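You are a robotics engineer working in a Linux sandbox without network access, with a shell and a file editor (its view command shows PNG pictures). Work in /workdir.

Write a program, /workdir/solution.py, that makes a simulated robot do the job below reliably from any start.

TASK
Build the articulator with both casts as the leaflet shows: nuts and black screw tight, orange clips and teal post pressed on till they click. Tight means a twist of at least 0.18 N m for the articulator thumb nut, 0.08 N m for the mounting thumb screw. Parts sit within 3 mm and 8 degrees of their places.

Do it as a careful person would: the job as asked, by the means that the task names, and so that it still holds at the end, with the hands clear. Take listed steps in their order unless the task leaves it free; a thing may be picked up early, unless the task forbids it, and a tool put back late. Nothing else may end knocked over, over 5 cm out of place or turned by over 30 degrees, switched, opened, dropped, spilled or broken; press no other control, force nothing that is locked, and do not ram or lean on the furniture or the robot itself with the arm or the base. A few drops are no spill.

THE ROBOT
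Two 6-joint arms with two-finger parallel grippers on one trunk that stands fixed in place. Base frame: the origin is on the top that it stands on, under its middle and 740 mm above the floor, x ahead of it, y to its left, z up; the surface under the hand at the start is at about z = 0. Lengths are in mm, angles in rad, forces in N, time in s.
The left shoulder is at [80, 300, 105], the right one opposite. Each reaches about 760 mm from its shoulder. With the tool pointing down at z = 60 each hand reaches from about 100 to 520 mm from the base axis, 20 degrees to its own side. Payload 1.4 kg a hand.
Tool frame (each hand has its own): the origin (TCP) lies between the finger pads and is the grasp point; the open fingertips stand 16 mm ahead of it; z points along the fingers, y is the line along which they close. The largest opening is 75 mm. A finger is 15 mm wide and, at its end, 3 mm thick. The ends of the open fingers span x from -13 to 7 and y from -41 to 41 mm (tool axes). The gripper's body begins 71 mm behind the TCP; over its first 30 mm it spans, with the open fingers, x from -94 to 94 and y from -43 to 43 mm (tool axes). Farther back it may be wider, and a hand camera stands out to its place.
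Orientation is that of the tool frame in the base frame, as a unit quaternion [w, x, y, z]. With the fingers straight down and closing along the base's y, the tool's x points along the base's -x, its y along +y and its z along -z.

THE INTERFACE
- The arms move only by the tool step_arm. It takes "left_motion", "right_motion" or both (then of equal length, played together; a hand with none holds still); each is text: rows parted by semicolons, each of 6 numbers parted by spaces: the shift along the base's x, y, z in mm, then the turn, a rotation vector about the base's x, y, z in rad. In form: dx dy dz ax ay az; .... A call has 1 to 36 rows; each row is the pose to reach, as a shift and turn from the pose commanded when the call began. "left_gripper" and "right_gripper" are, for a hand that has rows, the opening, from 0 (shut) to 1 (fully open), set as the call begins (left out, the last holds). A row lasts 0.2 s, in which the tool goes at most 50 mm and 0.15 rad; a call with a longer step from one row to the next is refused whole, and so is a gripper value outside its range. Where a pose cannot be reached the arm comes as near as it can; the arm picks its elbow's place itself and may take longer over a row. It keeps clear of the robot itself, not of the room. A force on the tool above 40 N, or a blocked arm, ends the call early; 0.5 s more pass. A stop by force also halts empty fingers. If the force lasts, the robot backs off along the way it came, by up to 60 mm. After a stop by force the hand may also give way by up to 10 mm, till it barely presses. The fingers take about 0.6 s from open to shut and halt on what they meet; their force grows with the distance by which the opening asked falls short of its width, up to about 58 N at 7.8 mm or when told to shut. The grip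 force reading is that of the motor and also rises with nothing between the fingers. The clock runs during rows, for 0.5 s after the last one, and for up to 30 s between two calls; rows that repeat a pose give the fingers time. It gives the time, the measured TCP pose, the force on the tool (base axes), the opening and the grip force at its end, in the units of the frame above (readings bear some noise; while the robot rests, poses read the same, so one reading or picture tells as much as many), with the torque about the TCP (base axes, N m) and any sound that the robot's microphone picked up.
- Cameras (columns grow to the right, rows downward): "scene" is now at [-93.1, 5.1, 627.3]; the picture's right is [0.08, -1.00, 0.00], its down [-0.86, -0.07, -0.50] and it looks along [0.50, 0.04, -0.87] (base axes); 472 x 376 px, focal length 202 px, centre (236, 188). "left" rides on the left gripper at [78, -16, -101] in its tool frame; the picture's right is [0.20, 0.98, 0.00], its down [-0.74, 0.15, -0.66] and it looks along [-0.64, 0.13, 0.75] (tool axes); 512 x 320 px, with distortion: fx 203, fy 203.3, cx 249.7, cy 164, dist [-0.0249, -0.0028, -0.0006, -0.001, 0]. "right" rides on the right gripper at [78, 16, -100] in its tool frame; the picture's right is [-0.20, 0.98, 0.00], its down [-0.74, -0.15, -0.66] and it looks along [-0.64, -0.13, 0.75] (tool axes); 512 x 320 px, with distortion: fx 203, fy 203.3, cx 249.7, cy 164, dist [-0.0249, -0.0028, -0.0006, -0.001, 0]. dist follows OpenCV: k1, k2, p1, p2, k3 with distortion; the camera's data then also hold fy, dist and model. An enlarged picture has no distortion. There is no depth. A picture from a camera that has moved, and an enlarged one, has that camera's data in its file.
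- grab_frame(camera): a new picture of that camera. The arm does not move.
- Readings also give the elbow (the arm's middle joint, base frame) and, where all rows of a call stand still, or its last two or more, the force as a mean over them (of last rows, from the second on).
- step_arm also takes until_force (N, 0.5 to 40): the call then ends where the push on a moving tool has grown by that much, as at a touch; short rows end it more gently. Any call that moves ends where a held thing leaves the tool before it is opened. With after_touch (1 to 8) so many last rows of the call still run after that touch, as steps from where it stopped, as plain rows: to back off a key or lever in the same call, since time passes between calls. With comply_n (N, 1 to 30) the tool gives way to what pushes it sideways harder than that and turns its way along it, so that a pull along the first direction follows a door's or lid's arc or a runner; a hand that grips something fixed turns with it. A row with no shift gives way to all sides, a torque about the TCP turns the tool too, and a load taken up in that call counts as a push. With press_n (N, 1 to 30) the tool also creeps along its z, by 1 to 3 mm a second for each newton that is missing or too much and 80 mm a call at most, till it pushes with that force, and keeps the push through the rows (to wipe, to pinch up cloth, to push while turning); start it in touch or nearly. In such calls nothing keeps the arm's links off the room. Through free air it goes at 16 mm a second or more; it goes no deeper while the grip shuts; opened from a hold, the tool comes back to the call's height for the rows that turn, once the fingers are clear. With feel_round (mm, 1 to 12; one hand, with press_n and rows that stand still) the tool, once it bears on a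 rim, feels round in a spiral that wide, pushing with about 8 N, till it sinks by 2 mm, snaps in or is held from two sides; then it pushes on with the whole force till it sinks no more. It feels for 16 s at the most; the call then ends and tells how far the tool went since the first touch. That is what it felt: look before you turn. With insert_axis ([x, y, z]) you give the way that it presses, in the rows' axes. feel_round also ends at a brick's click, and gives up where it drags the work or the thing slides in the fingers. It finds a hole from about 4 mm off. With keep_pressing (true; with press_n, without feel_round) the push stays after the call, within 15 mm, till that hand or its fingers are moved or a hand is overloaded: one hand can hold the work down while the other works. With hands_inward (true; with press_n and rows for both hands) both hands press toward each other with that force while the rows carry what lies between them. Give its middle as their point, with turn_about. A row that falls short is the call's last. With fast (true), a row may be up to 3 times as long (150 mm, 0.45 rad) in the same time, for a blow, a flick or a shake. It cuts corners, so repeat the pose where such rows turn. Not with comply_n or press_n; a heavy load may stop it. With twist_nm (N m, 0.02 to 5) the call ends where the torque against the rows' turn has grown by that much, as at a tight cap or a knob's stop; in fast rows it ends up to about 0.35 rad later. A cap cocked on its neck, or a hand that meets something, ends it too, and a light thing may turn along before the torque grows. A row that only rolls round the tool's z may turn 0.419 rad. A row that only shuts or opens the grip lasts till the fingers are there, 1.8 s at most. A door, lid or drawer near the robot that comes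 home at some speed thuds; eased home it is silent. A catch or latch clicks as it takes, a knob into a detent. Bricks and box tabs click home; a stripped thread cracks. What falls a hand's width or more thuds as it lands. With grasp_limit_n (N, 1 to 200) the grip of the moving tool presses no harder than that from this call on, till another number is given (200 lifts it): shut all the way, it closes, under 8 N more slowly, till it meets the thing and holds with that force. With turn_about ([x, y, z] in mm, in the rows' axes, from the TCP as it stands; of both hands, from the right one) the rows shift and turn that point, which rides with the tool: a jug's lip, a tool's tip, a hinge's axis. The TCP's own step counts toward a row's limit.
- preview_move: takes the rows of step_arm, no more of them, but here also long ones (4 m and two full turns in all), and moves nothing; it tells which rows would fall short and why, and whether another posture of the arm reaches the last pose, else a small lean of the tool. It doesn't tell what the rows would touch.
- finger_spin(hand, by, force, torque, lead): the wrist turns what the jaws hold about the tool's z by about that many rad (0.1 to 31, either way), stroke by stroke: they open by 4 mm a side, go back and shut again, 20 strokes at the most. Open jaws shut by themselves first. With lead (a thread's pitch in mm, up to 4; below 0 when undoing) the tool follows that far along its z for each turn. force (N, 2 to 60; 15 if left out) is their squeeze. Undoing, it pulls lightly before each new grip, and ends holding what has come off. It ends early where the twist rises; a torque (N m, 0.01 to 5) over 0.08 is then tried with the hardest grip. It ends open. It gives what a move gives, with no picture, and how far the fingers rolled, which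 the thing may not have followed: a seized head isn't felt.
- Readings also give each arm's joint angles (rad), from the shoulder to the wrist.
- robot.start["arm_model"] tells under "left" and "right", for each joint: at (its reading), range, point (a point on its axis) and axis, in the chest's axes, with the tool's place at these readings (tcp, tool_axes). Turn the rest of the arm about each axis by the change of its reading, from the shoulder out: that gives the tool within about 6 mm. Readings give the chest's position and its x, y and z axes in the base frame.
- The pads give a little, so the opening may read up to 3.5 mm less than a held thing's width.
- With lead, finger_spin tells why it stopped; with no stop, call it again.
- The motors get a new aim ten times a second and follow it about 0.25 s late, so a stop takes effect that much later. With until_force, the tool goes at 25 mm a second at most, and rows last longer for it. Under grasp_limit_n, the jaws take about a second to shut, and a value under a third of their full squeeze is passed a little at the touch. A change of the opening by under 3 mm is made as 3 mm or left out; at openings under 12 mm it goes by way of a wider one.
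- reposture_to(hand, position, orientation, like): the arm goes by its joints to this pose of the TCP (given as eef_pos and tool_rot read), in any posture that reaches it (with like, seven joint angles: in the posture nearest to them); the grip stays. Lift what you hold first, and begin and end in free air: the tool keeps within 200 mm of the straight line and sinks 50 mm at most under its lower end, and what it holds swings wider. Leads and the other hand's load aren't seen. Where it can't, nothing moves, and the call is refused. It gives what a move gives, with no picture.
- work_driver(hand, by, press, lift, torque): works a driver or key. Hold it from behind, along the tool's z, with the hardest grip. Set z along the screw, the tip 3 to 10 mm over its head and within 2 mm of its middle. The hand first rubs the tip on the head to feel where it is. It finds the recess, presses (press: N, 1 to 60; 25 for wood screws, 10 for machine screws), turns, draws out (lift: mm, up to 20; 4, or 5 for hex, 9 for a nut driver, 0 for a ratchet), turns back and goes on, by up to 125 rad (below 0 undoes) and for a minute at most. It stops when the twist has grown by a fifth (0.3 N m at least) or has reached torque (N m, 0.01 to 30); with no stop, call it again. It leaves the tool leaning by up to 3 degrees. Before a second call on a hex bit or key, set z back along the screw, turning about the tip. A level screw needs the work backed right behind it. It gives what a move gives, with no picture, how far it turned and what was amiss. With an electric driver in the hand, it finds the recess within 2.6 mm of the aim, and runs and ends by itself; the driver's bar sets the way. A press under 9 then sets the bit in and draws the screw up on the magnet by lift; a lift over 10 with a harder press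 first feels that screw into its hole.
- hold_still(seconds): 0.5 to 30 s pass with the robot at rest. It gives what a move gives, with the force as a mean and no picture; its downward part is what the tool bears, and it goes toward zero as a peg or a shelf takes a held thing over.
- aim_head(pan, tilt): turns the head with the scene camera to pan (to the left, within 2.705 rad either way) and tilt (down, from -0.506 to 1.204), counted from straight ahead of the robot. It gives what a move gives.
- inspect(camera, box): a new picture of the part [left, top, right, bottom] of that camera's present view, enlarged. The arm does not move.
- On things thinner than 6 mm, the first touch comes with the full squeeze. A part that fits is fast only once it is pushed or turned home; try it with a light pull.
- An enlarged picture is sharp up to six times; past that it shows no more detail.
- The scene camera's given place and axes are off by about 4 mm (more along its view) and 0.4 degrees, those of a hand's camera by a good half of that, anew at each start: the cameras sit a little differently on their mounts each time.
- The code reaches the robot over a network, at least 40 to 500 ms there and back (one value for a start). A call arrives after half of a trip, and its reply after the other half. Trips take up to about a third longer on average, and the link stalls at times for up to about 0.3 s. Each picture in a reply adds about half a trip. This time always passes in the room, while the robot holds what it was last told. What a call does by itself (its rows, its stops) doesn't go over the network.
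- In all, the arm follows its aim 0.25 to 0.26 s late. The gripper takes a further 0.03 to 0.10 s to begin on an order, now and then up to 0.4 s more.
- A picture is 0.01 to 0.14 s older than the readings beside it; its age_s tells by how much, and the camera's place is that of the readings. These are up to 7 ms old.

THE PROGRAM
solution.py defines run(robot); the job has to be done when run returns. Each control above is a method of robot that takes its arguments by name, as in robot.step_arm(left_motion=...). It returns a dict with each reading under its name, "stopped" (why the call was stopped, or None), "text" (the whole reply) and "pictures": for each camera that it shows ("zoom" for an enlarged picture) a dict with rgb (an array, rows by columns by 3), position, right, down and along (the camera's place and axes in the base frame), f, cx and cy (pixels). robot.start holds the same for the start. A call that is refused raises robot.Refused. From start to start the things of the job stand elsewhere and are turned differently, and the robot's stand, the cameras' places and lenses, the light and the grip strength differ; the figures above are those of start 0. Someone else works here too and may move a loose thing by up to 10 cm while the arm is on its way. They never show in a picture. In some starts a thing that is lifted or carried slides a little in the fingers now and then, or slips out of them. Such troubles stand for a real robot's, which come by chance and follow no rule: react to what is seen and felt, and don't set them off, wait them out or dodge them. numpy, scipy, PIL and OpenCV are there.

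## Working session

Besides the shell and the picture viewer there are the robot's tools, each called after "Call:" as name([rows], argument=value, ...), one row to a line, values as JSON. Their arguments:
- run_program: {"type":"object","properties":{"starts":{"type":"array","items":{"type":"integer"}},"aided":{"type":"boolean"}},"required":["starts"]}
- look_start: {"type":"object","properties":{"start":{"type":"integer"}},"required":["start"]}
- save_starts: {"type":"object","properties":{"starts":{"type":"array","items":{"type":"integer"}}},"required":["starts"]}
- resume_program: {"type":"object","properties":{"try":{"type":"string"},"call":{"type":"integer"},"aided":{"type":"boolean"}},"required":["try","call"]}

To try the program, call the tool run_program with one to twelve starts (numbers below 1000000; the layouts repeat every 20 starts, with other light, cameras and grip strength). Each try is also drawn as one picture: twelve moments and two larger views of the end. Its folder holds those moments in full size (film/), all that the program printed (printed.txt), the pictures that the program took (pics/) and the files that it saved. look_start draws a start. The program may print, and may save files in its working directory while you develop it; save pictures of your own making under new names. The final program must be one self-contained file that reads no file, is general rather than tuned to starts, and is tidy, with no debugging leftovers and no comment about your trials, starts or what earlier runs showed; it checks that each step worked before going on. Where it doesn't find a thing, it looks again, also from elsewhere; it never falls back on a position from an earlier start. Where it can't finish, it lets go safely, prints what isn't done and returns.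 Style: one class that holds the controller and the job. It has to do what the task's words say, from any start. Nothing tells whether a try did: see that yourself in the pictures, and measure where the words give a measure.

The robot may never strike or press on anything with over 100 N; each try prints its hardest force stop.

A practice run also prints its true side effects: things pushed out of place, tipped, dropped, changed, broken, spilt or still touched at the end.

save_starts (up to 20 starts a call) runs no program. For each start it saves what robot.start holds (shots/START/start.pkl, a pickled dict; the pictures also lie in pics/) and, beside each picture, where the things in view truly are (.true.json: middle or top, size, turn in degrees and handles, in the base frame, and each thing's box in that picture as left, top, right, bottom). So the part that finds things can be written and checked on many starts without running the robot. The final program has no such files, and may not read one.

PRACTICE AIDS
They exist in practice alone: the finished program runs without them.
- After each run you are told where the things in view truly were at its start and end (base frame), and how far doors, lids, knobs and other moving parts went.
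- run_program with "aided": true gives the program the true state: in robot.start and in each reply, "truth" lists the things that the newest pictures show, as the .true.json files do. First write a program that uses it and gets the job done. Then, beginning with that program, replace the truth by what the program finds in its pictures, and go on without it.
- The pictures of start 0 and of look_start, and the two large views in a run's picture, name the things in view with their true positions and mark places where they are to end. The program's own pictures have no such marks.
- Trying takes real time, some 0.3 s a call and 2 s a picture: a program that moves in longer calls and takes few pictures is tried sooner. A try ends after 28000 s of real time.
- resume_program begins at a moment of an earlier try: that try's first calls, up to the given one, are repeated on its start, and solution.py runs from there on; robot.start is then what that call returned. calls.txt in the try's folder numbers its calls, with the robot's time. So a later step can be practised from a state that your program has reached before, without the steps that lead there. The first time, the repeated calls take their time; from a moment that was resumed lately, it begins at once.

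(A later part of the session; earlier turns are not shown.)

```bash
cd /workdir && sed -n 470,914p src/act.py
```

```text
            slant = lean(where) / DEG
            if part.kind in (SLEEVE, WAX):
                slant = min(slant, 180 - slant)
            cost = min(40 + 1.5 * abs(slant - 90), 80 + 1.5 * (180 - slant))
            if slant * DEG < topples - 7 * DEG:
                cost = 25 * slant * DEG / topples
            if (apply(where @ grip.tool, corners)[:, 2] - sag).min() > -0.5:
                found.append((cost + abs(roll) / 4, where))
        return sorted(found, key=lambda stance: stance[0])

    def place_to_lay(self, part, grip, spots):
        """The cost and pose of the best way to lay down a held part. The hand is tilted sideways if it can be,
        with room to take the part again tilted the other way."""
        best = np.inf, None
        for (cost, stance), spot, degrees in product(self.stances(part, grip)[:3], spots, (90, -90, 60, -60, 0)):
            cost += (90 - abs(degrees)) / 6
            if cost < best[0]:
                yaw = self.bearing(grip.hand, spot) + degrees * DEG
                where = spot @ flat(0, 0, 0, yaw - heading(spot)) @ stance
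                cost += self.to_lay(grip, part, where)
                if cost < best[0] and lean(stance) > 60 * DEG:
                    other_way = -35 * DEG * np.sign((stance @ grip.tool)[0, 2])
                    again = pose(spot[:3, 3] + [0, 0, 25], pointing_down(yaw, other_way))
                    cost += min(self.awkwardness(grip.hand, again, grip.width + 18, 0, part), 25)
                best = min(best, (cost, where), key=lambda option: option[0])
        return best

    def turnover(self, part):
        """A grip and a pose on the mat to bring a part to, so that it lies more nearly upright or at least free."""
        lies, best, options = self.where(part), (np.inf, None, None), []
        spots = {hand.name: self.free_spots(part, [hand])[:10] for hand in self.hands}
        for grip in self.odd_grips(part, lies):
            options += [(grip.cost + cost, grip) for cost, _ in self.stances(part, grip)[:1]]
        takes = []
        for least, grip in sorted(options, key=lambda option: option[0]):
            if len(takes) < 6 or least < takes[5][0]:
                grip.cost += self.to_take(grip, part, lies)
                takes = sorted(takes + [(least + grip.cost, grip)], key=lambda take: take[0])
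        for least, grip in takes[:6]:
            if least < np.inf:
                cost, where = self.place_to_lay(part, grip, spots[grip.hand.name])
                best = min(best, (grip.cost + cost, grip, where), key=lambda option: option[0])
        return best

    # ------------------------------------------------------------------ taking a part

    def plan(self, part, direct):
        """A grip on a part, and the pose to lay it down in first if that grip isn't one to build it in with."""
        seat = self.seat(part)
        grip, spot = self.choose_grip(part, self.where(part), seat), None
        cost = grip.cost
        if cost > 25 and not direct:
            detour = self.changeover(part, seat)
            if detour[0] + 10 < cost:
                cost, grip, spot = detour
        if cost == np.inf:
            cost, grip, spot = self.turnover(part)
        if cost == np.inf:
            raise RuntimeError(f"no hand can take the {part.name}")
        return grip, spot

    def fetch(self, part):
        """Takes a part, if need be by way of free spots, so that it can be brought to its place."""
        detours = 0
        for _ in range(14):
            self.search(self.base)
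            self.search(part)
            grip, spot = self.plan(part, detours > 3)
            if self.pick(part, grip):
                if spot is None:
                    return grip
                detours += 1
                self.set_down(part, grip, spot)
        raise RuntimeError(f"the {part.name} couldn't be taken")

    def pick(self, part, grip):
        hand, tool = grip.hand, self.where(part) @ grip.tool
        self.park(self.other(hand))
        above = apply(self.where(part), part.kind.shape.points)[:, 2].max() - apply(tool, [0, 0, 16])[2] + 20
        opening = next((opening for opening in (grip.width + 18, grip.width + 14) if self.gaps(
            hand, tool, self.gripper(hand, opening), (part, self.mat)).min() > 2), grip.width + 10)
        self.travel(hand, raised(tool, above), opening)
        self.jostle(part, 1.5, 0, 2)
        if self.near(part, grip, 2) and self.near(part, grip, 0) and self.grasp(part, grip):
            if part.kind in (SLEEVE, ARM) and not part.fallen:
                self.trestles.append((part.kind.shape, self.where(part)))
            return True
        self.balked.append((hand, tool))
        self.look_again(hand, part)
        return False

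    def look_again(self, hand, part):
        """Backs off from a part that isn't where it was thought to be, and looks for it round there."""
        self.lose(part, False)
        self.travel(hand, raised(self.where(hand), 50), WIDEST)
        if not part.fallen:
            self.seek(self.picture(hand.camera), part)

    def near(self, part, grip, height):
        """Looks at a part again, and if it is still there brings the open fingers to height over the grip."""
        self.jostle(part, 0.4, 0.1 * part.fallen, 0.5)
        if not self.look_at(grip.hand, part):
            return False
        self.rest_free(grip.hand)
        return self.glide(grip.hand, raised(self.where(part) @ grip.tool, height), 6)

    def holds(self, grip):
        return abs(grip.hand.width - grip.width + 1) < 4.5

    def grasp(self, part, grip):
        hand = grip.hand
        self.drive(hand, [self.aimed(hand)], 0, rest=8, grasp_limit_n=part.kind.squeeze)
        if self.holds(grip):
            hand.held, hand.grip = part, grip
            self.jostle(part, 1, 0.25, 2)
            self.attach(part, hand)
            if self.look_at(hand, part):
                return True
        self.let_go(grip)
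        return False

    def let_go(self, grip):
        hand = grip.hand
        if hand.held:
            self.attach(hand.held, None)
        hand.held = None
        self.drive(hand, [self.aimed(hand)], grip.width + 10, rest=4)

    def carrying(self, part, where):
        """The tool's pose that puts a held part at a pose."""
        return where @ inverse(self.relative(part, part.parent)[0])

    def still_held(self, part, grip, also=()):
        """Looks at the part in the fingers, in which it may have moved a little."""
        self.loosen(part, (0.3, 0.1, 0.3), (0.2, 0.6, 0.2), inverse(part.anchor) @ up(8))
        return self.holds(grip) and self.look_at(grip.hand, part, also)

    def set_down(self, part, grip, spot):
        hand = grip.hand
        self.travel(hand, self.carrying(part, up(12) @ spot))
        self.still_held(part, grip)
        self.glide(hand, self.carrying(part, up(-4) @ spot), 3)
        self.let_go(grip)
        self.assume(part, spot, (2, 2, 0.05), (0.05, 0.05, 2))
        if lean(spot) > 3 * DEG or not self.look_at(hand, part):
            self.lose(part, True)
            self.glide(hand, raised(self.where(hand), 25), 4)

    def put_aside(self, hand):
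        """Lays down what a hand holds, to be looked for afresh."""
        part, grip = hand.held, hand.grip
        spot = self.place_to_lay(part, grip, self.free_spots(part, [hand])[:12])[1]
        if spot is None:
            raise RuntimeError(f"there is no place to lay down the {part.name}")
        self.set_down(part, grip, spot)
        self.lose(part, True)

    # ------------------------------------------------------------------ placing a part

    def seat(self, part, height=0.0):
        """The pose in which a part comes to rest on the articulator, or one so high over it. What goes onto
        the upper arm follows the arm's play, unless it is so far through that it leads the arm."""
        place = part.place @ up(part.proud + height)
        if part.kind.on_arm and height > part.kind.entry - 20:
            arm = self.relative(self.upper_arm, self.base)[0]
            place = flat(*arm[:2, 3], 0, heading(arm)) @ place
        return self.where(self.base) @ place

    def misfit(self, part, height=0.0):
        """How far a part's mating features lie beside and above where they would be so high over its seat."""
        miss = inverse(self.seat(part, height)) @ self.where(part)
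        turned = abs(heading(miss)) * (part.kind.symmetry > 0)
        return norm(miss[:2, 3]) + part.kind.span * turned + 10 * lean(miss), miss[2, 3]

    def nudge(self):
        """Allows for what the hand's work may do to the articulator and the loose parts on it."""
        self.loosen(self.base, (0.15, 0.15, 0), (0, 0, 0.1))
        for part in self.family(self.base)[1:]:
            part.anchor = part.anchor @ twist(self.state[part.slot])
            self.forget(part.slot, [0.4, 0.4, 0.1, 0.1 * DEG, 0.1 * DEG, 0.5 * DEG])

    def line_up(self, part, grip, hover):
        """Brings the held part to hover so high over its seat, looking and correcting in turn."""
        hand = grip.hand
        for attempt in range(6):
            self.nudge()
            guide = apply(self.seat(part, hover - 16), np.c_[box(30, 30), np.zeros(4)])
            if not self.still_held(part, grip, [guide]):
                return False
            if not self.base.known:
                self.search(self.base)
                self.travel(hand, self.carrying(part, self.seat(part, hover)))
                continue
            self.rest_free(hand, 1 / (attempt + 1))
            beside, above = self.misfit(part, hover)
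            if beside < 0.7 + 0.2 * attempt and abs(above) < 3:
                break
            goal = self.carrying(part, self.seat(part, hover))
            self.drive(hand, self.run_up(hand, self.solve(hand, goal, self.joints(hand))[0]))
        return True

    def wiggle(self, part, hand, where, radius):
        postures = [self.aimed(hand)]
        for x, y in np.vstack([circle(radius, corners=10), circle(radius / 2, corners=6), (0, 0)]):
            turned = x * y / radius / max(part.kind.span, 15)
            postures.append(self.solve(hand, self.carrying(part, where @ flat(x, y, 0, turned)), postures[-1])[0])
        self.drive(hand, postures)

    def sink(self, part, grip, height, enough):
        """Lowers the held part to a height over its seat, wiggling it where it catches. Tells whether it got
        low enough."""
        hand = grip.hand
        self.glide(hand, self.carrying(part, self.seat(part, height)), 2 if height > part.kind.entry - 22 else 5)
        for radius in (1.5, 2.5, None):
            self.nudge()
            if not self.still_held(part, grip):
                return False
            if self.misfit(part, enough)[1] < 0:
                return True
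            if radius:
                self.wiggle(part, hand, self.seat(part, height - 2), radius)
        return False

    def lower(self, part, grip):
        """Lowers the lined-up part onto its seat. Tells whether it got there."""
        entry = part.kind.entry
        if entry > 16 and not self.sink(part, grip, entry - 9, entry - 4):
            return False
        if part.kind is PIN:
            return self.sink(part, grip, 8, 16) and self.line_up(part, grip, 3) and self.sink(part, grip, -0.5, 2.5)
        return self.sink(part, grip, -5, 2)

    def put(self, part, grip):
        """Brings a held part to its seat and leaves it there. Tells whether it then sits as it should."""
        hand, hover = grip.hand, part.kind.entry + 4
        part.place = part.place @ min(self.likenesses(part.kind),
                                      key=lambda turned: self.to_seat(grip, part, self.seat(part) @ turned))
        self.travel(hand, self.carrying(part, self.seat(part, hover)))
        self.clicked, seated = False, False
        for _ in range(4):
            if not self.line_up(part, grip, hover):
                break
            seated = self.lower(part, grip) and (not part.kind.clicks or self.press(part, hand))
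            if seated:
                break
            self.glide(hand, self.carrying(part, self.seat(part, hover)))
        if not seated:
            self.put_aside(hand)
            return False
        self.relax(hand)
        self.let_go(grip)
        return self.sits(part, hand)

    def sits(self, part, hand):
        """Looks at a part that was let go. If it is on its seat, it counts as built in from now on."""
        self.nudge()
        self.attach(part, self.base)
        self.loosen(part, (0.5, 0.5, 1), (1, 1, 1))
        if not (self.look_at(hand, part) or self.look_around(hand, part, (6, 6, 3), (10, 10, 10))):
            self.lose(part, True)
            return False
        beside, above = self.misfit(part)
        if beside > 3 + part.kind.span / 40 + (part.kind is PIN) or above > 2.4:
            self.attach(part, None)
            part.fallen = True
            return False
        self.settle(part)
        return True

    def settle(self, part):
        seat = inverse(self.where(self.base)) @ self.seat(part)
        self.expect(part, seat, (0.6, 0.6, 0.5), (0.3, 0.3, 2 if part.kind.symmetry else 100))

    # ------------------------------------------------------------------ making a part fast

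    def press(self, part, hand):
        """Pushes the held part straight down, harder and harder, until it clicks. Tells whether it did."""
        start = self.joints(hand)
        screws = self.posture(hand, start)[2]
        levers = (screws[:3] + cross(screws[3:].T, self.where(part)[:3, 3]).T)[2] / 1000
        for force in range(10, 43, 4):
            if self.clicked or not self.drive(hand, [start - force * levers / STIFFNESS], rest=1):
                break
        self.drive(hand, [start])
        if self.clicked:
            part.proud = 0.0
        return self.clicked

    def longest_stroke(self, part, centre, opening):
        """The hand and the tool's headings, 5 degrees apart, of the longest clockwise roll about a point."""
        best = None, []
        for leaning in (3, 9):
            for hand in self.hands:
                run = []
                for yaw in self.bearing(hand, pose(centre)) + DEG * np.arange(120, -121, -5):
                    joints, miss = self.solve(hand, pose(centre, pointing_down(yaw, 0)))
                    where = self.posture(hand, joints)[0]
                    free = (miss < leaning and self.awkwardness(hand, where, opening, 0, part) < 25
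                            and self.gaps(hand, where, self.gripper(hand, opening), [part]).min() > 2.5)
                    run = run + [yaw] if free else []
                    best = max(best, (hand, run), key=lambda stroke: len(stroke[1]))
            if len(best[1]) > 18:
                break
        if len(best[1]) < 8:
            raise RuntimeError(f"no hand can turn the {part.name}")
        return best

    def astride(self, part, yaw):
        """The tool's pose with the fingers beside the head of a nut or screw."""
        return pose(apply(self.where(self.base) @ part.place, [0, 0, part.kind.tips + 17]), pointing_down(yaw, 0))

    def reach_round(self, part, opening):
        """Brings open fingers beside a nut or screw. Returns the hand and the headings of its stroke."""
        for _ in range(4):
            self.search(self.base)
            hand, yaws = self.longest_stroke(part, self.astride(part, 0)[:3, 3], opening)
            self.park(self.other(hand))
            self.travel(hand, up(28) @ self.astride(part, yaws[0]), opening)
            self.look_at(hand, part)
            if self.base.known and self.glide(hand, self.astride(part, yaws[0]), 5):
                self.look_at(hand, part)
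                return hand, yaws
        raise RuntimeError(f"the fingers don't get round the {part.name}")

    def rolling(self, part, hand, yaws, depth):
        """Postures that roll the tool about a nut or screw, bearing down on it so that the base keeps its hold."""
        postures = [None]
        for yaw in yaws:
            postures.append(self.solve(hand, up(-depth) @ self.astride(part, yaw), postures[-1])[0])
        return postures[1:]

    def clamp(self, part, hand, yaw):
        """Shuts the fingers hard on a nut or screw. Tells whether they hold it."""
        self.drive(hand, self.rolling(part, hand, [yaw], 0), 0, rest=6, grasp_limit_n=200)
        return abs(hand.width - part.kind.grips[0][3] + 1) < 3.5

    def spin(self, part, hand, yaws):
        """Turns a clamped nut or screw by one stroke. Tells whether it resisted."""
        return not self.drive(hand, self.rolling(part, hand, yaws[:1] * 2 + yaws, 7), rest=1, twist_nm=0.12)

    def tighten(self, part, hand, yaw):
        """Turns a clamped nut or screw in small steps while the base stays put. Tells whether the wanted twist
        was felt."""
        facing, twists = heading(self.where(self.base)), [0.0]
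        for joints in self.rolling(part, hand, yaw - DEG * np.arange(0, 36, 1.2), 7):
            if not self.drive(hand, [joints], rest=0):
                break
            twists.append(hand.torque[2])
            if min(twists[-2:]) > part.kind.torque:
                return True
            if len(twists) % 3 == 0:
                self.loosen(self.base, (0.7, 0.7, 0), (0, 0, 1))
                self.picture(hand.camera)
                if not self.base.known or np.cos(heading(self.where(self.base)) - facing) < np.cos(1.5 * DEG):
                    break
        return False

    def turn_back(self, part, hand, yaws, opening):
        """Lets go of a nut or screw, rolls back to where a stroke begins and looks how far down it is."""
        self.relax(hand)
        postures = self.rolling(part, hand, yaws, 0)
        reached = np.argmin([abs(joints[5] - hand.joints[5]) for joints in postures])
        postures = [self.joints(hand)] * 2 + postures[reached::-4] + postures[:1]
        if self.drive(hand, postures, opening, rest=4, fast=True):
            self.rest_free(hand, 0.4 if reached > len(yaws) - 3 else 1)
        self.nudge()
        self.loosen(part, (0, 0, 0.7), (0, 0, 0))
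        self.look_at(hand, part)

    def screw_down(self, part):
        """Turns a nut or screw until it is snug on its seat, and then tight. Tells whether it got so."""
        opening = part.kind.grips[0][3] + 14
        for _ in range(3):
            (hand, yaws), snug = self.reach_round(part, opening), False
            for _ in range(6 + 700 // len(yaws)):
                if not (self.base.known and self.clamp(part, hand, yaws[0])):
                    break
                resisted = self.tighten(part, hand, yaws[0]) if snug else self.spin(part, hand, yaws)
                self.turn_back(part, hand, yaws, opening)
                down = resisted and self.misfit(part)[1] + part.proud < 2
                if down and snug:
                    part.proud = 0.0
                    if part.kind.on_arm:
                        self.straighten(part, hand, opening)
                    return self.sits(part, hand)
                snug = down
            self.glide(hand, up(28) @ self.where(hand), opening=opening)
        return False

    def straighten(self, screw, hand, opening):
        """With the fingers round the screw, shifts it sideways until the upper arm lies along the base."""
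        tool = self.where(hand)
        for attempt in range(6):
            self.nudge()
            self.look_at(hand, self.upper_arm)
            aside = apply(self.relative(self.upper_arm, self.base)[0], [-62, 0, 0])[1]
            if abs(aside) < 1.2 + 0.1 * attempt:
                break
            tool[:2, 3] = self.where(screw)[:2, 3]
            self.glide(hand, tool, opening=0, rest=5, grasp_limit_n=18)
            shift = -(aside / 2 + np.sign(aside) * (2 + attempt / 2)) * self.where(self.base)[:3, 1]
            self.glide(hand, pose(shift) @ tool, 1)
            self.drive(hand, [self.joints(hand)], opening, rest=3)

    # ------------------------------------------------------------------ the job

    def step(self, part):
        """Builds in one part, beginning again where something goes wrong on the way."""
        for _ in range(7):
            try:
                for hand in self.hands:
                    if hand.held:
                        self.put_aside(hand)
                if part.parent is self.base or self.put(part, self.fetch(part)):
                    if not part.kind.torque or self.screw_down(part):
                        return
            except InterruptedError as trouble:
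                print(f"Trying again: {trouble}.")
        raise RuntimeError(f"the {part.name} doesn't go into its place")

    def withdraw(self):
        """Lays down whatever the hands still hold and takes them clear of the work."""
        for hand in sorted(self.hands, key=lambda hand: abs(self.where(hand)[1, 3])):
            try:
                if hand.held:
                    self.put_aside(hand)
                self.park(hand)
            except (RuntimeError, InterruptedError, self.robot.Refused) as trouble:
                print(f"The {hand.name} hand isn't clear: {trouble}.")

    def work(self):
        if not self.mat.known:
            self.survey()
        for part in self.parts[self.done:]:
            self.step(part)
            self.done += 1

    def build(self):
        try:
            self.work()
        except (RuntimeError, InterruptedError, self.robot.Refused) as trouble:
            print(f"Giving up: {trouble}.")
        self.withdraw()
        missing = [part.name for part in self.parts[self.done:]]
        print("Not done: " + ", ".join(missing) + "." if missing else "The articulator is built.")
```

```bash
cd /workdir && cat src/see.py
```

```text
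# ---------------------------------------------------------------------------------------------- the robot

JOINTS = [0, 1, 3, 4, 5, 6]                                    # the real ones among the seven that are read
LINK_WEIGHTS = 9.81e-3 * np.array([0, 1.47, 0.98, 0.47, 0.4, 0.7])     # N m for each mm of lever
SAG = DEG * np.array([0, 0.055, 0.12, 0.5, 1.0, 0])           # bending behind the encoders, for each N m
PLAY = DEG * np.array([0.12, 0.07, 0.07, 0.12, 0.12, 0.12])   # what a joint's reading is off by, anew each move
STICKING = np.array([7, 11, 10, 12, 10, 8]) / 1000            # a joint's way back that undoes its friction
STIFFNESS = np.array([80, 80, 80, 10, 10, 10])                 # of the joints, in N m for each rad
LINKS = [link_shape(60, 50), link_shape(264, 42), link_shape(252, 38), link_shape(110, 45)]
FOOT, MAST = shape(prism(box(72, 200), -64, -10)), link_shape(600, 40)
WIDEST = 75.0
MAT_TOP = 8.0


def arm_links(points):
    """Column, upper arm, forearm and wrist as shapes with their poses, from the points of the joints."""
    ends = [(points[0] - [0, 0, 30], points[0]), points[1:3], points[2:4], points[[3, 5]]]
    turns = [cross(np.array([0, 0, 1.0]), unit(b - a)) for a, b in ends]
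    return [(link, pose(a, turn(unit(axis) * np.arctan2(norm(axis), unit(b - a)[2]))))
            for link, (a, b), axis in zip(LINKS, ends, turns)]


class Builder:
    """The controller and the job."""

    def __init__(self, robot):
        self.robot = robot
        self.random = np.random.default_rng(0)
        self.state, self.spread = np.zeros(0), np.zeros((0, 0))
        self.hands = [self.new_hand(side) for side in ("left", "right")]
        self.head = self.new_frame("scene", None, np.eye(4), [4, 4, 8], [0.4] * 3)
        self.mat, self.base, self.holder = (self.new_thing(k, k.name) for k in (MAT, BASE, HOLDER))
        self.parts = [self.new_thing(step[0], f"{step[0].name} ({n + 1})") for n, step in enumerate(LEAFLET)]
        for part, (_, x, y, z, degrees) in zip(self.parts, LEAFLET):
            part.place, part.proud = flat(x, y, z, degrees * DEG), part.kind.proud
        self.upper_arm = next(part for part in self.parts if part.kind is ARM)
        self.things = [self.mat, self.base, self.holder] + self.parts
        self.mat_colours, self.trestles, self.balked = {}, [], []
        self.done, self.clicked = 0, False
        self.read(robot.start)

    # ------------------------------------------------------------------ what is known, and how well

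    def new_slot(self, deviations, values=0.0):
        first = len(self.state)
        self.state = np.r_[self.state, values + np.zeros(6)]
        self.spread = np.pad(self.spread, (0, 6))
        self.spread[first:, first:] = np.diag(np.square(deviations))
        return slice(first, first + 6)

    def new_frame(self, name, parent, anchor, shift=(0, 0, 0), degrees=(0, 0, 0)):
        slot = self.new_slot(np.r_[shift, DEG * np.array(degrees)])
        return Record(name=name, parent=parent, anchor=anchor, slot=slot)

    def new_thing(self, its_kind, name):
        thing = self.new_frame(name, None, None)
        thing.kind, thing.known, thing.fallen = its_kind, False, False
        return thing

    def new_hand(self, side):
        start = self.robot.start
        model = start["arm_model"][side]
        points = np.array(model["point"])[JOINTS]
        u, _, vt = np.linalg.svd(np.transpose(model["tool_axes"]))
        low, high = np.array(model["range"])[JOINTS].T
        hand = Record(
            name=side, zero=np.array(model["at"])[JOINTS], low=low + 0.04, high=high - 0.04,
            points=points - points[0], axes=unit(np.array(model["axis"])[JOINTS]),
            tool=pose(model["tcp"] - points[0], u @ vt), held=None, grip=None, shapes={}, lag=np.zeros(6),
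            foot=self.new_frame("foot", None, pose(points[0] + start["chest position"]), [5] * 3, [1.2] * 3),
            offset=self.new_slot([3 * DEG] * 6), sag=self.new_slot(0.5 * SAG, SAG), play=self.new_slot(PLAY))
        hand.joints = hand.aim = np.array(start[side + "_joint angles"])[JOINTS]
        read_pose = hand.foot.anchor @ self.kinematics(hand, hand.joints)[0]
        mount = inverse(read_pose) @ camera_pose(start["pictures"][side])
        hand.camera = self.new_frame(side, hand, mount, [2.5] * 3, [0.4] * 3)
        return hand

    def forget(self, slot, deviations):
        self.state[slot] = self.spread[slot] = self.spread[:, slot] = 0
        self.spread[slot, slot] = np.diag(np.square(deviations))

    def loosen(self, frame, shift, degrees, axes=np.eye(4)):
        """Allows for a frame having moved by about so much, along and about axes given in the frame."""
        carry = adjoint(axes) * np.r_[shift, DEG * np.array(degrees)]
        self.spread[frame.slot, frame.slot] += carry @ carry.T

    def jostle(self, part, across, down, degrees):
        """Allows for a part having slid on what it lies on, and having turned about the vertical."""
        level = pose(part.kind.shape.middle, self.where(part)[:3, :3].T)
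        self.loosen(part, (across, across, down), (3 * down, 3 * down, degrees), level)

    def assume(self, thing, where, shift, degrees):
        thing.parent, thing.anchor, thing.known = None, where, True
        self.forget(thing.slot, np.r_[shift, DEG * np.array(degrees)])

    def lose(self, part, fallen):
        """Notes that a part has to be looked for again, and whether it may then lie anyhow."""
        self.assume(part, self.where(part), (0, 0, 0), (0, 0, 0))
        part.known, part.fallen = False, part.fallen or fallen

    def attach(self, thing, parent):
        """From now on the thing rides with the parent (None: with nothing), where it is now."""
        (where, its_rates), (parent_pose, parent_rates) = self.locate(thing), self.locate(parent)
        change = np.eye(len(self.state))
        change[thing.slot] = adjoint(inverse(where)) @ (its_rates - parent_rates)
        self.spread = change @ self.spread @ change.T
        self.state[thing.slot] = 0
        thing.parent, thing.anchor = parent, inverse(parent_pose) @ where

    def expect(self, thing, relative, shift, degrees):
        """Takes in that a thing lies at about this pose in its parent's frame."""
        miss = inverse(thing.anchor @ twist(self.state[thing.slot])) @ relative
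        noise = np.diag(np.square(np.r_[shift, DEG * np.array(degrees)]))
        gain = self.spread[:, thing.slot] @ np.linalg.inv(self.spread[thing.slot, thing.slot] + noise)
        self.state += gain @ np.r_[miss[:3, 3], rotvec(miss)]
        self.spread -= gain @ self.spread[thing.slot]

    @staticmethod
    def kinematics(hand, joints):
        """The tool's pose and the joints' points and axes for a perfect arm, in its foot's frame."""
        frame, points, axes = np.eye(4), [], []
        for point, axis, angle in zip(hand.points, hand.axes, joints - hand.zero):
            points.append(apply(frame, point))
            axes.append(frame[:3, :3] @ axis)
            rotation = turn(axis * angle)
            frame = frame @ pose(point - rotation @ point, rotation)
        return frame @ hand.tool, np.array(points), np.array(axes)

    def posture(self, hand, joints):
        """The true arm at these readings: tool pose, joint points, joint screws and gravity's torques."""
        tool, points, axes = self.kinematics(hand, joints)
        centres = np.vstack([points[0], (points[1:4] + points[2:5]) / 2, points[5], apply(tool, [-44, 0, -85])])
        levers = np.array([LINK_WEIGHTS[j:] @ (centres[j:] - points[j]) for j in range(6)])
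        torques = (cross(levers, np.array([0, 0, -1.0])) * axes).sum(1)
        bent = joints + self.state[hand.offset] + self.state[hand.sag] * torques
        tool, points, axes = self.kinematics(hand, bent)
        foot = hand.foot.anchor @ twist(self.state[hand.foot.slot])
        points, axes = apply(foot, points), axes @ foot[:3, :3].T
        return foot @ tool, points, np.c_[cross(points, axes), axes].T, torques

    def joints(self, hand):
        return hand.joints + self.state[hand.play]

    def locate(self, frame):
        """The pose of a frame or a hand's tool, and the twist (base axes) that each state entry gives it."""
        if frame is None:
            return np.eye(4), np.zeros((6, len(self.state)))
        if frame in self.hands:
            where, _, screws, torques = self.posture(frame, self.joints(frame))
            rates = self.locate(frame.foot)[1]
            rates[:, frame.offset] = rates[:, frame.play] = screws
            rates[:, frame.sag] = screws * torques
            return where, rates
        where, rates = self.locate(frame.parent)
        where = where @ frame.anchor @ twist(self.state[frame.slot])
        rates[:, frame.slot] += adjoint(where)
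        return where, rates

    def where(self, frame):
        if frame is None:
            return np.eye(4)
        if frame in self.hands:
            return self.posture(frame, self.joints(frame))[0]
        return self.where(frame.parent) @ frame.anchor @ twist(self.state[frame.slot])

    def relative(self, frame, to):
        """As locate, but in another frame's axes."""
        (where, rates), (other, other_rates) = self.locate(frame), self.locate(to)
        return inverse(other) @ where, adjoint(inverse(other)) @ (rates - other_rates)

    def read(self, reply):
        for hand in self.hands:
            joints = np.array(reply[hand.name + "_joint angles"])[JOINTS]
            if (joints != hand.joints).any():
                self.forget(hand.play, PLAY)
                self.spread[hand.offset, hand.offset] += np.diag(np.abs(joints - hand.joints)) * (0.04 * DEG) ** 2
            hand.joints, hand.width = joints, reply[hand.name + "_gripper_width"]
            hand.torque = reply[hand.name + "_ft_torque"]
            hand.body = self.gripper(hand, hand.width)

    @staticmethod
    def gripper(hand, opening):
        opening = round(float(np.clip(opening, 0.5, WIDEST + 1)), 1)
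        if opening not in hand.shapes:
            hand.shapes[opening] = gripper_shape(opening, hand.camera.anchor)
        return hand.shapes[opening]

    def call(self, control, **arguments):
        reply = getattr(self.robot, control)(**arguments)
        if "left_joint angles" in reply:
            self.read(reply)
        self.clicked |= any(sound in str(reply.get("heard")) for sound in ("snap", "click"))
        return reply

    # ------------------------------------------------------------------ fitting the models to a picture

    def shown(self):
        return [t for t in self.things if t.known and (t.parent is not self.base or self.base.known)]

    def family(self, thing):
        return [thing] + [t for t in self.things if t.parent is thing]

    def bodies(self, view, without=()):
        """All that may hide something in this view, as shapes with their poses in the camera's frame."""
        found = [(t.kind.shape, self.where(t)) for t in self.shown() if t is not self.mat and t not in without]
        for hand in self.hands:
            found += [(hand.body, self.where(hand))] + arm_links(self.posture(hand, self.joints(hand))[1])
        back = inverse(self.where(view.camera))
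        return [(body, back @ where) for body, where in found]

    def outlines(self, view, things, spacing=4, fingers=False):
        """The visible outline of each thing, and if asked of the empty fingers before a hand's camera."""
        wanted = [(t, t.kind.shape, t.kind.rough) for t in things]
        hand = view.camera.parent
        if fingers and hand and not hand.held and hand.width > 25:
            wanted.append((hand, hand.body, 0.25))
        found = []
        for frame, body, rough in wanted:
            where, rates = self.relative(frame, view.camera)
            points, normals = outline(view, body, where, spacing)
            found.append(Record(frame=frame, points=points, normals=normals, rates=rates, rough=rough))
        visible = ~hidden(np.vstack([line.points for line in found]), self.bodies(view))
        for line in found:
            keep, visible = np.split(visible, [len(line.points)])
            line.points, line.normals = line.points[keep], line.normals[keep]
        return [line for line in found if len(line.points) > 3]

    def climb(self, sights, tries, finest=0.3):
        """Searches six standard normal values for those that put some outlines best on edges, to so many pixels.
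        Each sight has a view, points and normals in it, and the twists that the six values give the points.
        Returns the values and their score."""
        def pixels(sight):
            six = draws @ sight.twists.T
            return project(sight.view, sight.points + six[:, None, :3] + cross(six[:, None, 3:], sight.points))

        draws = self.random.normal(size=(tries, 6))
        draws[0] = 0
        extent = np.median([np.median(norm(moved - moved[0])) for moved in map(pixels, sights)])
        step = 0.4
        while True:
            blur = 4 if extent * step > 7 else 2 if extent * step > 2.5 else 1
            scores = np.average([edge_score(s.view, pixels(s), s.normals, blur) for s in sights], 0,
                                [len(s.points) for s in sights]) - 0.001 * (draws ** 2).sum(1)
            best = np.argsort(-scores)[:tries // 30]
            if extent * step < finest:
                return draws[best[0]], scores[best[0]]
            draws = np.vstack([draws[best], np.repeat(draws[best], 29, 0)
                               + step * self.random.normal(size=(29 * len(best), 6))])
            step *= 0.55

    def snap(self, view, things, rates, tries=600):
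        """Searches the twists that the state's doubt allows for the one that puts the things' outlines best
        on edges, and moves the state there. Rates tells what twist the state gives them. Returns the score."""
        lines = self.outlines(view, things)
        if not lines:
            return 0.0
        every = 1 + sum(len(line.points) for line in lines) // 220
        values, vectors = np.linalg.eigh(rates @ self.spread @ rates.T)
        scale = np.sqrt(np.maximum(values, 1e-12))
        sight = Record(view=view, points=np.vstack([line.points for line in lines])[::every], twists=vectors * scale,
                       normals=np.vstack([line.normals for line in lines])[::every])
        draw, score = self.climb([sight], tries)
        self.state += self.spread @ rates.T @ vectors @ (draw / scale)
        return score

    def measure(self, view, things, share, origin):
        """Each outline's offsets to the edges found near it, as linear equations in the state less origin.

        Three more unknowns for each outline take up what lighting and blur do to all its points alike."""
        lines = self.outlines(view, things, fingers=self.mat in things)
        for line in lines:
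            points, pixels = line.points, project(view, line.points)
            slopes = np.stack([((project(view, points + 0.01 * axis) - pixels) * line.normals).sum(1)
< truncated lines 276-363 >
... colour as this camera sees it."""
        spots = self.random.uniform(-1, 1, (4000, 3)) * [110, 470, 0]
        spots = apply(self.relative(self.mat, view.camera)[0], spots)
        pixels = project(view, spots)
        free = in_view(view, spots, pixels) & ~hidden(spots, self.bodies(view))
        if free.sum() > 100:
            colours = sample(view.rgb, pixels[free])
            ranked = colours[np.argsort(blueness(colours))]
            self.mat_colours[view.camera.name] = np.median(ranked[len(ranked) // 2:-len(ranked) // 5], 0)
        return self.mat_colours.get(view.camera.name, self.mat_colours.get("scene"))

    def coloured(self, view, colour):
        middle, spread = colour
        colours = tints(cv2.GaussianBlur(view.rgb, (0, 0), 0.8), self.mat_colour(view))
        return np.float32((np.abs(colours - middle) < spread).all(-1))

    def bare(self, view, thing):
        """Whether most of the thing's place is in sight and shows the mat."""
        solid = thing.kind.shape.solids[0]
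        points = apply(self.relative(thing, view.camera)[0], 0.8 * solid.points + 0.2 * solid.points.mean(0))
        pixels = project(view, points)
        seen = in_view(view, points, pixels) & ~hidden(points, self.bodies(view, self.family(thing)))
        return seen.mean() > 0.5 and sample(self.coloured(view, MAT.colour), pixels[seen]).mean() > 0.6

    def covered(self, view, without=()):
        """The pixels that show the robot or a known thing."""
        result = np.zeros(view.rgb.shape[:2], np.uint8)
        for body, frame in self.bodies(view, without):
            for solid in body.solids:
                points = apply(frame, solid.points)
                points = points[(points[:, 2] > 10) & (norm(points[:, :2]) < 1.75 * points[:, 2])]
                if len(points) > 2:
                    cv2.fillConvexPoly(result, cv2.convexHull(np.int32(np.round(project(view, points)))), 1)
        result[[0, -1]] = result[:, [0, -1]] = 1
        return result > 0

    def colour_map(self, view, thing):
        """1 where the picture has the thing's colour, 0 where not, and in between where that can't be told."""
        stands_in = [self.holder] if thing.kind in (PIN, SCREW) else []
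        return np.where(self.covered(view, stands_in), 0.5, self.coloured(view, thing.kind.colour))

    def candidates(self, view, thing):
        """Poses on the mat in which the thing would cover pixels of its own colour, the best first."""
        its_kind, colours = thing.kind, self.colour_map(view, thing)
        solid, centre = its_kind.shape.solids[0], its_kind.shape.middle
        inner = self.random.permutation(solid.points - centre)[:60]
        inner *= np.resize([0.88, 0.88, 0.6], len(inner))[:, None]
        radius = norm(solid.vertices[:, :2] - centre[:2]).max()
        step = np.clip(radius / 8, 1.5, 4)
        to_camera = self.relative(self.mat, view.camera)[0]
        xs, ys = np.meshgrid(np.arange(-170, 170, step), np.arange(-530, 530, step))
        spots = np.c_[xs.ravel(), ys.ravel(), np.full(xs.size, its_kind.rest + centre[2])]
        seen = apply(to_camera, spots)
        pixels = project(view, seen)
        nearby = cv2.blur(np.float32(colours == 1), (1 + int(view.focal[0] / 40),) * 2)
        spots = spots[in_view(view, seen, pixels) & (sample(nearby, pixels) > 0.15)]
        period = 2 * np.pi / max(its_kind.symmetry, 1)
        found, enough = [np.zeros((0, 5))], 0.7 - 0.02 * len(self.family(thing))
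        for yaw in np.arange(0, period, step / radius) if its_kind.symmetry else [0.0]:
            offsets = apply(flat(0, 0, 0, yaw), inner)
            scores = sample(colours, project(view, apply(to_camera, spots[:, None] + offsets))).mean(1)
            found.append(np.c_[spots, np.full(len(spots), yaw), scores][scores > enough])
        found, chosen = np.vstack(found), []
        while len(found) and len(chosen) < 24:
            best = found[found[:, 4].argmax()]
            chosen.append(self.where(self.mat) @ flat(*best[:4]) @ pose(-centre))
            turned = np.abs((found[:, 3] - best[3] + period / 2) % period - period / 2)
            found = found[(norm(found[:, :2] - best[:2]) > 0.5 * radius) | (turned > 20 * DEG)]
        return self.vacant(thing, chosen)

    def vacant(self, thing, poses):
        """Those of a thing's poses in which it isn't inside another."""
        others = [(t.kind.shape, self.where(t)) for t in self.shown() if t not in (self.mat, self.holder, thing)]
        return [where for where in poses if all(gap(thing.kind.shape, where, *other) > -3 for other in others)]

    def seek(self, view, thing):
        """Looks for an unknown thing anywhere on the mat in this view."""
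        state, spread, former = self.state.copy(), self.spread.copy(), thing.anchor
        turning, family, rated = (1 if thing.kind.symmetry else 0), self.family(thing), []
        for where in self.candidates(view, thing):
            for shift, degrees in ((3, 12), (1.5, 3)):
                self.assume(thing, where, (shift, shift, 0), (0, 0, degrees * turning))
                rates = adjoint(inverse(self.where(view.camera))) @ self.locate(thing)[1]
                score = self.snap(view, family, rates, 300)
                where = self.where(thing)
            rated.append((score, where))
        for _, where in sorted(rated, key=lambda pair: -pair[0])[:2]:
            self.state, self.spread = state.copy(), spread.copy()
            self.assume(thing, where, (2, 2, 0.05), (0.05, 0.05, 3 * turning))
            points = apply(self.relative(thing, view.camera)[0], thing.kind.shape.solids[0].points)
            in_sight = in_view(view, points, project(view, points)) & ~hidden(points, self.bodies(view, family))
            if in_sight.mean() > 0.7 and support(self.fit(view, family, self.state.copy()), family) > 0.66:
                return True
        self.state, self.spread, thing.anchor, thing.known = state, spread, former, False
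        return False

    def seek_all(self, view):
        """Looks for every unknown thing that should stand upright, the large ones first so that they can't be
        taken for small ones."""
        unknown = [t for t in self.things[1:] if not (t.known or t.fallen or t.parent)]
        for thing in sorted(unknown, key=lambda t: -norm((t.kind.shape.high - t.kind.shape.low)[:2])):
            if thing.kind is not SCREW or self.holder.known:
                self.seek(view, thing)

    def find_mat(self, picture):
        """Finds the blue mat in a picture of the head's camera."""
        self.head.anchor = camera_pose(picture)
        view = make_view(picture, self.head)
        grid = np.dstack(np.meshgrid(np.arange(-320, 321, 4.0), np.arange(-720, 721, 4.0), [0.0]))
        best, level = 0.0, None
        for degrees in sorted(range(-30, 31, 2), key=abs):
            frame = flat(300, 0, MAT_TOP, degrees * DEG)
            blue = blueness(sample(view.rgb, project(view, apply(inverse(self.head.anchor) @ frame, grid))))
            level = np.percentile(blue, 91) if level is None else level
            cover = cv2.blur(np.float32(np.abs(blue - level) < 0.07), (60, 240), borderType=cv2.BORDER_CONSTANT)
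            if cover.max() > best:
                best, where = cover.max(), frame @ pose(grid[cover > cover.max() - 0.002].mean(0))
        if best < 0.3:
            return False
        self.assume(self.mat, where, (4, 12, 0), (0, 0, 1))
        self.snap(view, [self.mat], self.relative(self.mat, self.head)[1], 1500)
        self.mat.known = support(self.fit(view, [self.mat], self.state.copy()), [self.mat]) > 0.55
        if self.mat.known:
            self.mat_colour(view)
        return self.mat.known

    # ------------------------------------------------------------------ finding a part that may lie anyhow

    def remember(self, view, part):
        """Keeps with a view what is needed to look for a part in it after the camera has moved on."""
        middle, spread = part.kind.colour
        unlike = [t for t in self.things if (np.abs(np.subtract(t.kind.colour[0], middle))
                                             > 0.7 * np.add(t.kind.colour[1], spread)).any()]
        own = self.coloured(view, part.kind.colour) * (1 - self.coloured(view, WOOD))
        view.colours = np.where(self.covered(view, unlike), 0.45, np.maximum(own, 0.4 * self.covered(view)))
        view.colours = np.float32(view.colours)
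        view.back, view.bodies = inverse(self.where(view.camera)), self.bodies(view)
        return view

    @staticmethod
    def hull(views, low, high, step):
        """A grid of points between two corners, and how much the views speak for each having the wanted colour."""
        grid = np.stack(np.meshgrid(*(np.arange(a, b, step) for a, b in zip(low, high)), indexing="ij"), -1)
        votes = np.zeros(grid.shape[:3], np.float32)
        for view in views:
            points = apply(view.back, grid)
            pixels = project(view, points)
            vote = (sample(view.colours, pixels) - 0.45) * in_view(view, points, pixels)
            votes += np.minimum(vote, 2 * vote)
        return grid, np.where(grid[..., 2] > -step, votes, -1)

    def glimpse(self, views, part, near, tried):
        """The point over the table, away from those tried, that most surely has a part's colour in some views."""
        grid, votes = self.hull(views, (40, -600, 6), (480, 600, 40), 4)
        votes = uniform_filter(votes, int(np.clip(part.kind.shape.size.min() / 4, 2, 4)))
        for point in tried:
            votes[norm(grid[..., :2] - point[:2]) < 45] = -np.inf
        return grid.reshape(-1, 3)[(votes - norm(grid - near) / 400).argmax()]

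    def guesses(self, views, part, point):
        """Poses near a point in which a part would have its own colour in all views, the best first."""
        body, is_round = part.kind.shape, part.kind.grips[0][0] is None
        step, reach = np.clip(norm(body.size) / 18, 2, 3.5), norm(body.size) / 2 + 5
        low, high = np.r_[point[:2] - 55, 0], np.r_[point[:2] + 55, 140]
        grid, votes = self.hull(views, low - reach, high + reach, step)
        centres = np.flatnonzero(((grid > low) & (grid < high)).all(-1))
        rating = uniform_filter(votes, int(body.size.min() / step))
        centres = centres[np.argsort(-rating.ravel()[centres])[:int(150 + 12 * reach)]]
        inner = self.random.permutation(body.solids[0].points - body.middle)[:60]
        inner *= np.resize([0.85, 0.85, 0.55], len(inner))[:, None]
        strides, found = np.array(votes.strides) // votes.itemsize, []
        for rotation in all_round(300, [0] if is_round else np.arange(0, 360 / part.kind.symmetry, 15) * DEG):
            shares = votes.ravel()[centres[:, None] + np.int64(np.round(inner @ rotation.T / step)) @ strides].mean(1)
            where = pose(grid.reshape(-1, 3)[centres[shares.argmax()]], rotation) @ pose(-body.middle)
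            found.append((shares.max(), where))
        return [where for _, where in sorted(found, key=lambda guess: -guess[0])]

    @staticmethod
    def colour_share(views, part, where):
        """From 0 to 1: how far a part's own colour shows where it would be in some views."""
        main, shares = part.kind.shape.solids[0].points, []
        for view, inward in product(views, (0.15, 0.5)):
            points = apply(view.back @ where, main + inward * (part.kind.shape.middle - main))
            pixels = project(view, points)
            shares += list(sample(view.colours, pixels)[in_view(view, points, pixels) & ~hidden(points, view.bodies)])
        return np.sum(shares) / max(len(shares), 2 * len(main))

    def sharpen(self, views, part, where, shift, tries):
        """Fits a part's outline to some views, from a pose that is off by about shift.
        Returns the new pose, its score on edges and the number of outline points in sight."""
        body, sights = part.kind.shape, []
        deviations = np.repeat([shift, min(4 * DEG, 2.5 / body.radius) * shift], 3)
        for view in views:
            frame = view.back @ where
            points, normals = outline(view, body, frame, view.focal[0] * body.radius / 2400)
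            keep = ~hidden(points, view.bodies + [(body, frame)])
            if keep.any():
                sights.append(Record(view=view, points=points[keep], normals=normals[keep],
                                     twists=adjoint(frame @ pose(body.middle)) * deviations))
        if not sights:
            return Record(where=where, score=0.0, count=1)
        draw, score = self.climb(sights, tries, shift)
        return Record(where=where @ pose(body.middle) @ twist(draw * deviations) @ pose(-body.middle), score=score,
                      count=sum(len(sight.points) for sight in sights))

    def over_floor(self, points):
        """How high some points are over the mat, or over the table beside it."""
        points = apply(inverse(self.where(self.mat)), points)
        return points[:, 2] + MAT_TOP * (np.abs(points[:, :2]) > MAT.shape.high[:2] + 3).any(1)

    @staticmethod
    def look_alikes(its_kind):
        """The turns about a part's middle that leave its main solid where it was, or nearly."""
        body, main = its_kind.shape, its_kind.shape.solids[0]
        spins = np.arange(0, 360 / its_kind.symmetry, 15) if its_kind.symmetry else [0]
        turns = [pose(body.middle, turn([roll * DEG, 0, 0]) @ turn([0, 0, spin * DEG])) @ pose(-body.middle)
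                 for roll in (0, 90, 180, 270) for spin in spins]
        return [turned for turned in turns if (apply(turned, main.vertices) @ main.normals.T - main.offsets).max() < 2]

    def recognise(self, views, part, point):
        """The likeliest pose of a part near a point, from views from several sides, and its score on edges."""
        poses = self.vacant(part, self.guesses(views, part, point)[:300])
        if not poses:
            return None
        for shift, tries, kept in ((2, 60, 50), (1.5, 150, 10), (0.7, 150, 1)):
            fits = [self.sharpen(views, part, where, shift, tries) for where in poses]
            poses = [fit.where for fit in sorted(fits, key=lambda fit: (0.4 - fit.score) * fit.count)[:kept]]
        rated = []
        for turned in self.look_alikes(part.kind):
            where = poses[0] @ turned
            for shift in (1.2, 0.5):
                where = self.sharpen(views, part, where, shift, 300).where
            fits = [self.sharpen([view], part, where, 0.3, 150) for view in views]
            count = sum(fit.count for fit in fits)
            sunk = max(-self.over_floor(apply(where, part.kind.shape.points)).min() - 2, 0)
            rated.append(Record(where=where, count=count, score=sum(fit.score * fit.count for fit in fits) / count,
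                                prior=2 * (lean(where) < 60 * DEG) - 3 * sunk))
        usual = 0.8 * max(fit.score for fit in rated)
        return max(rated, key=lambda fit: (fit.score - usual) * fit.count + fit.prior)
```

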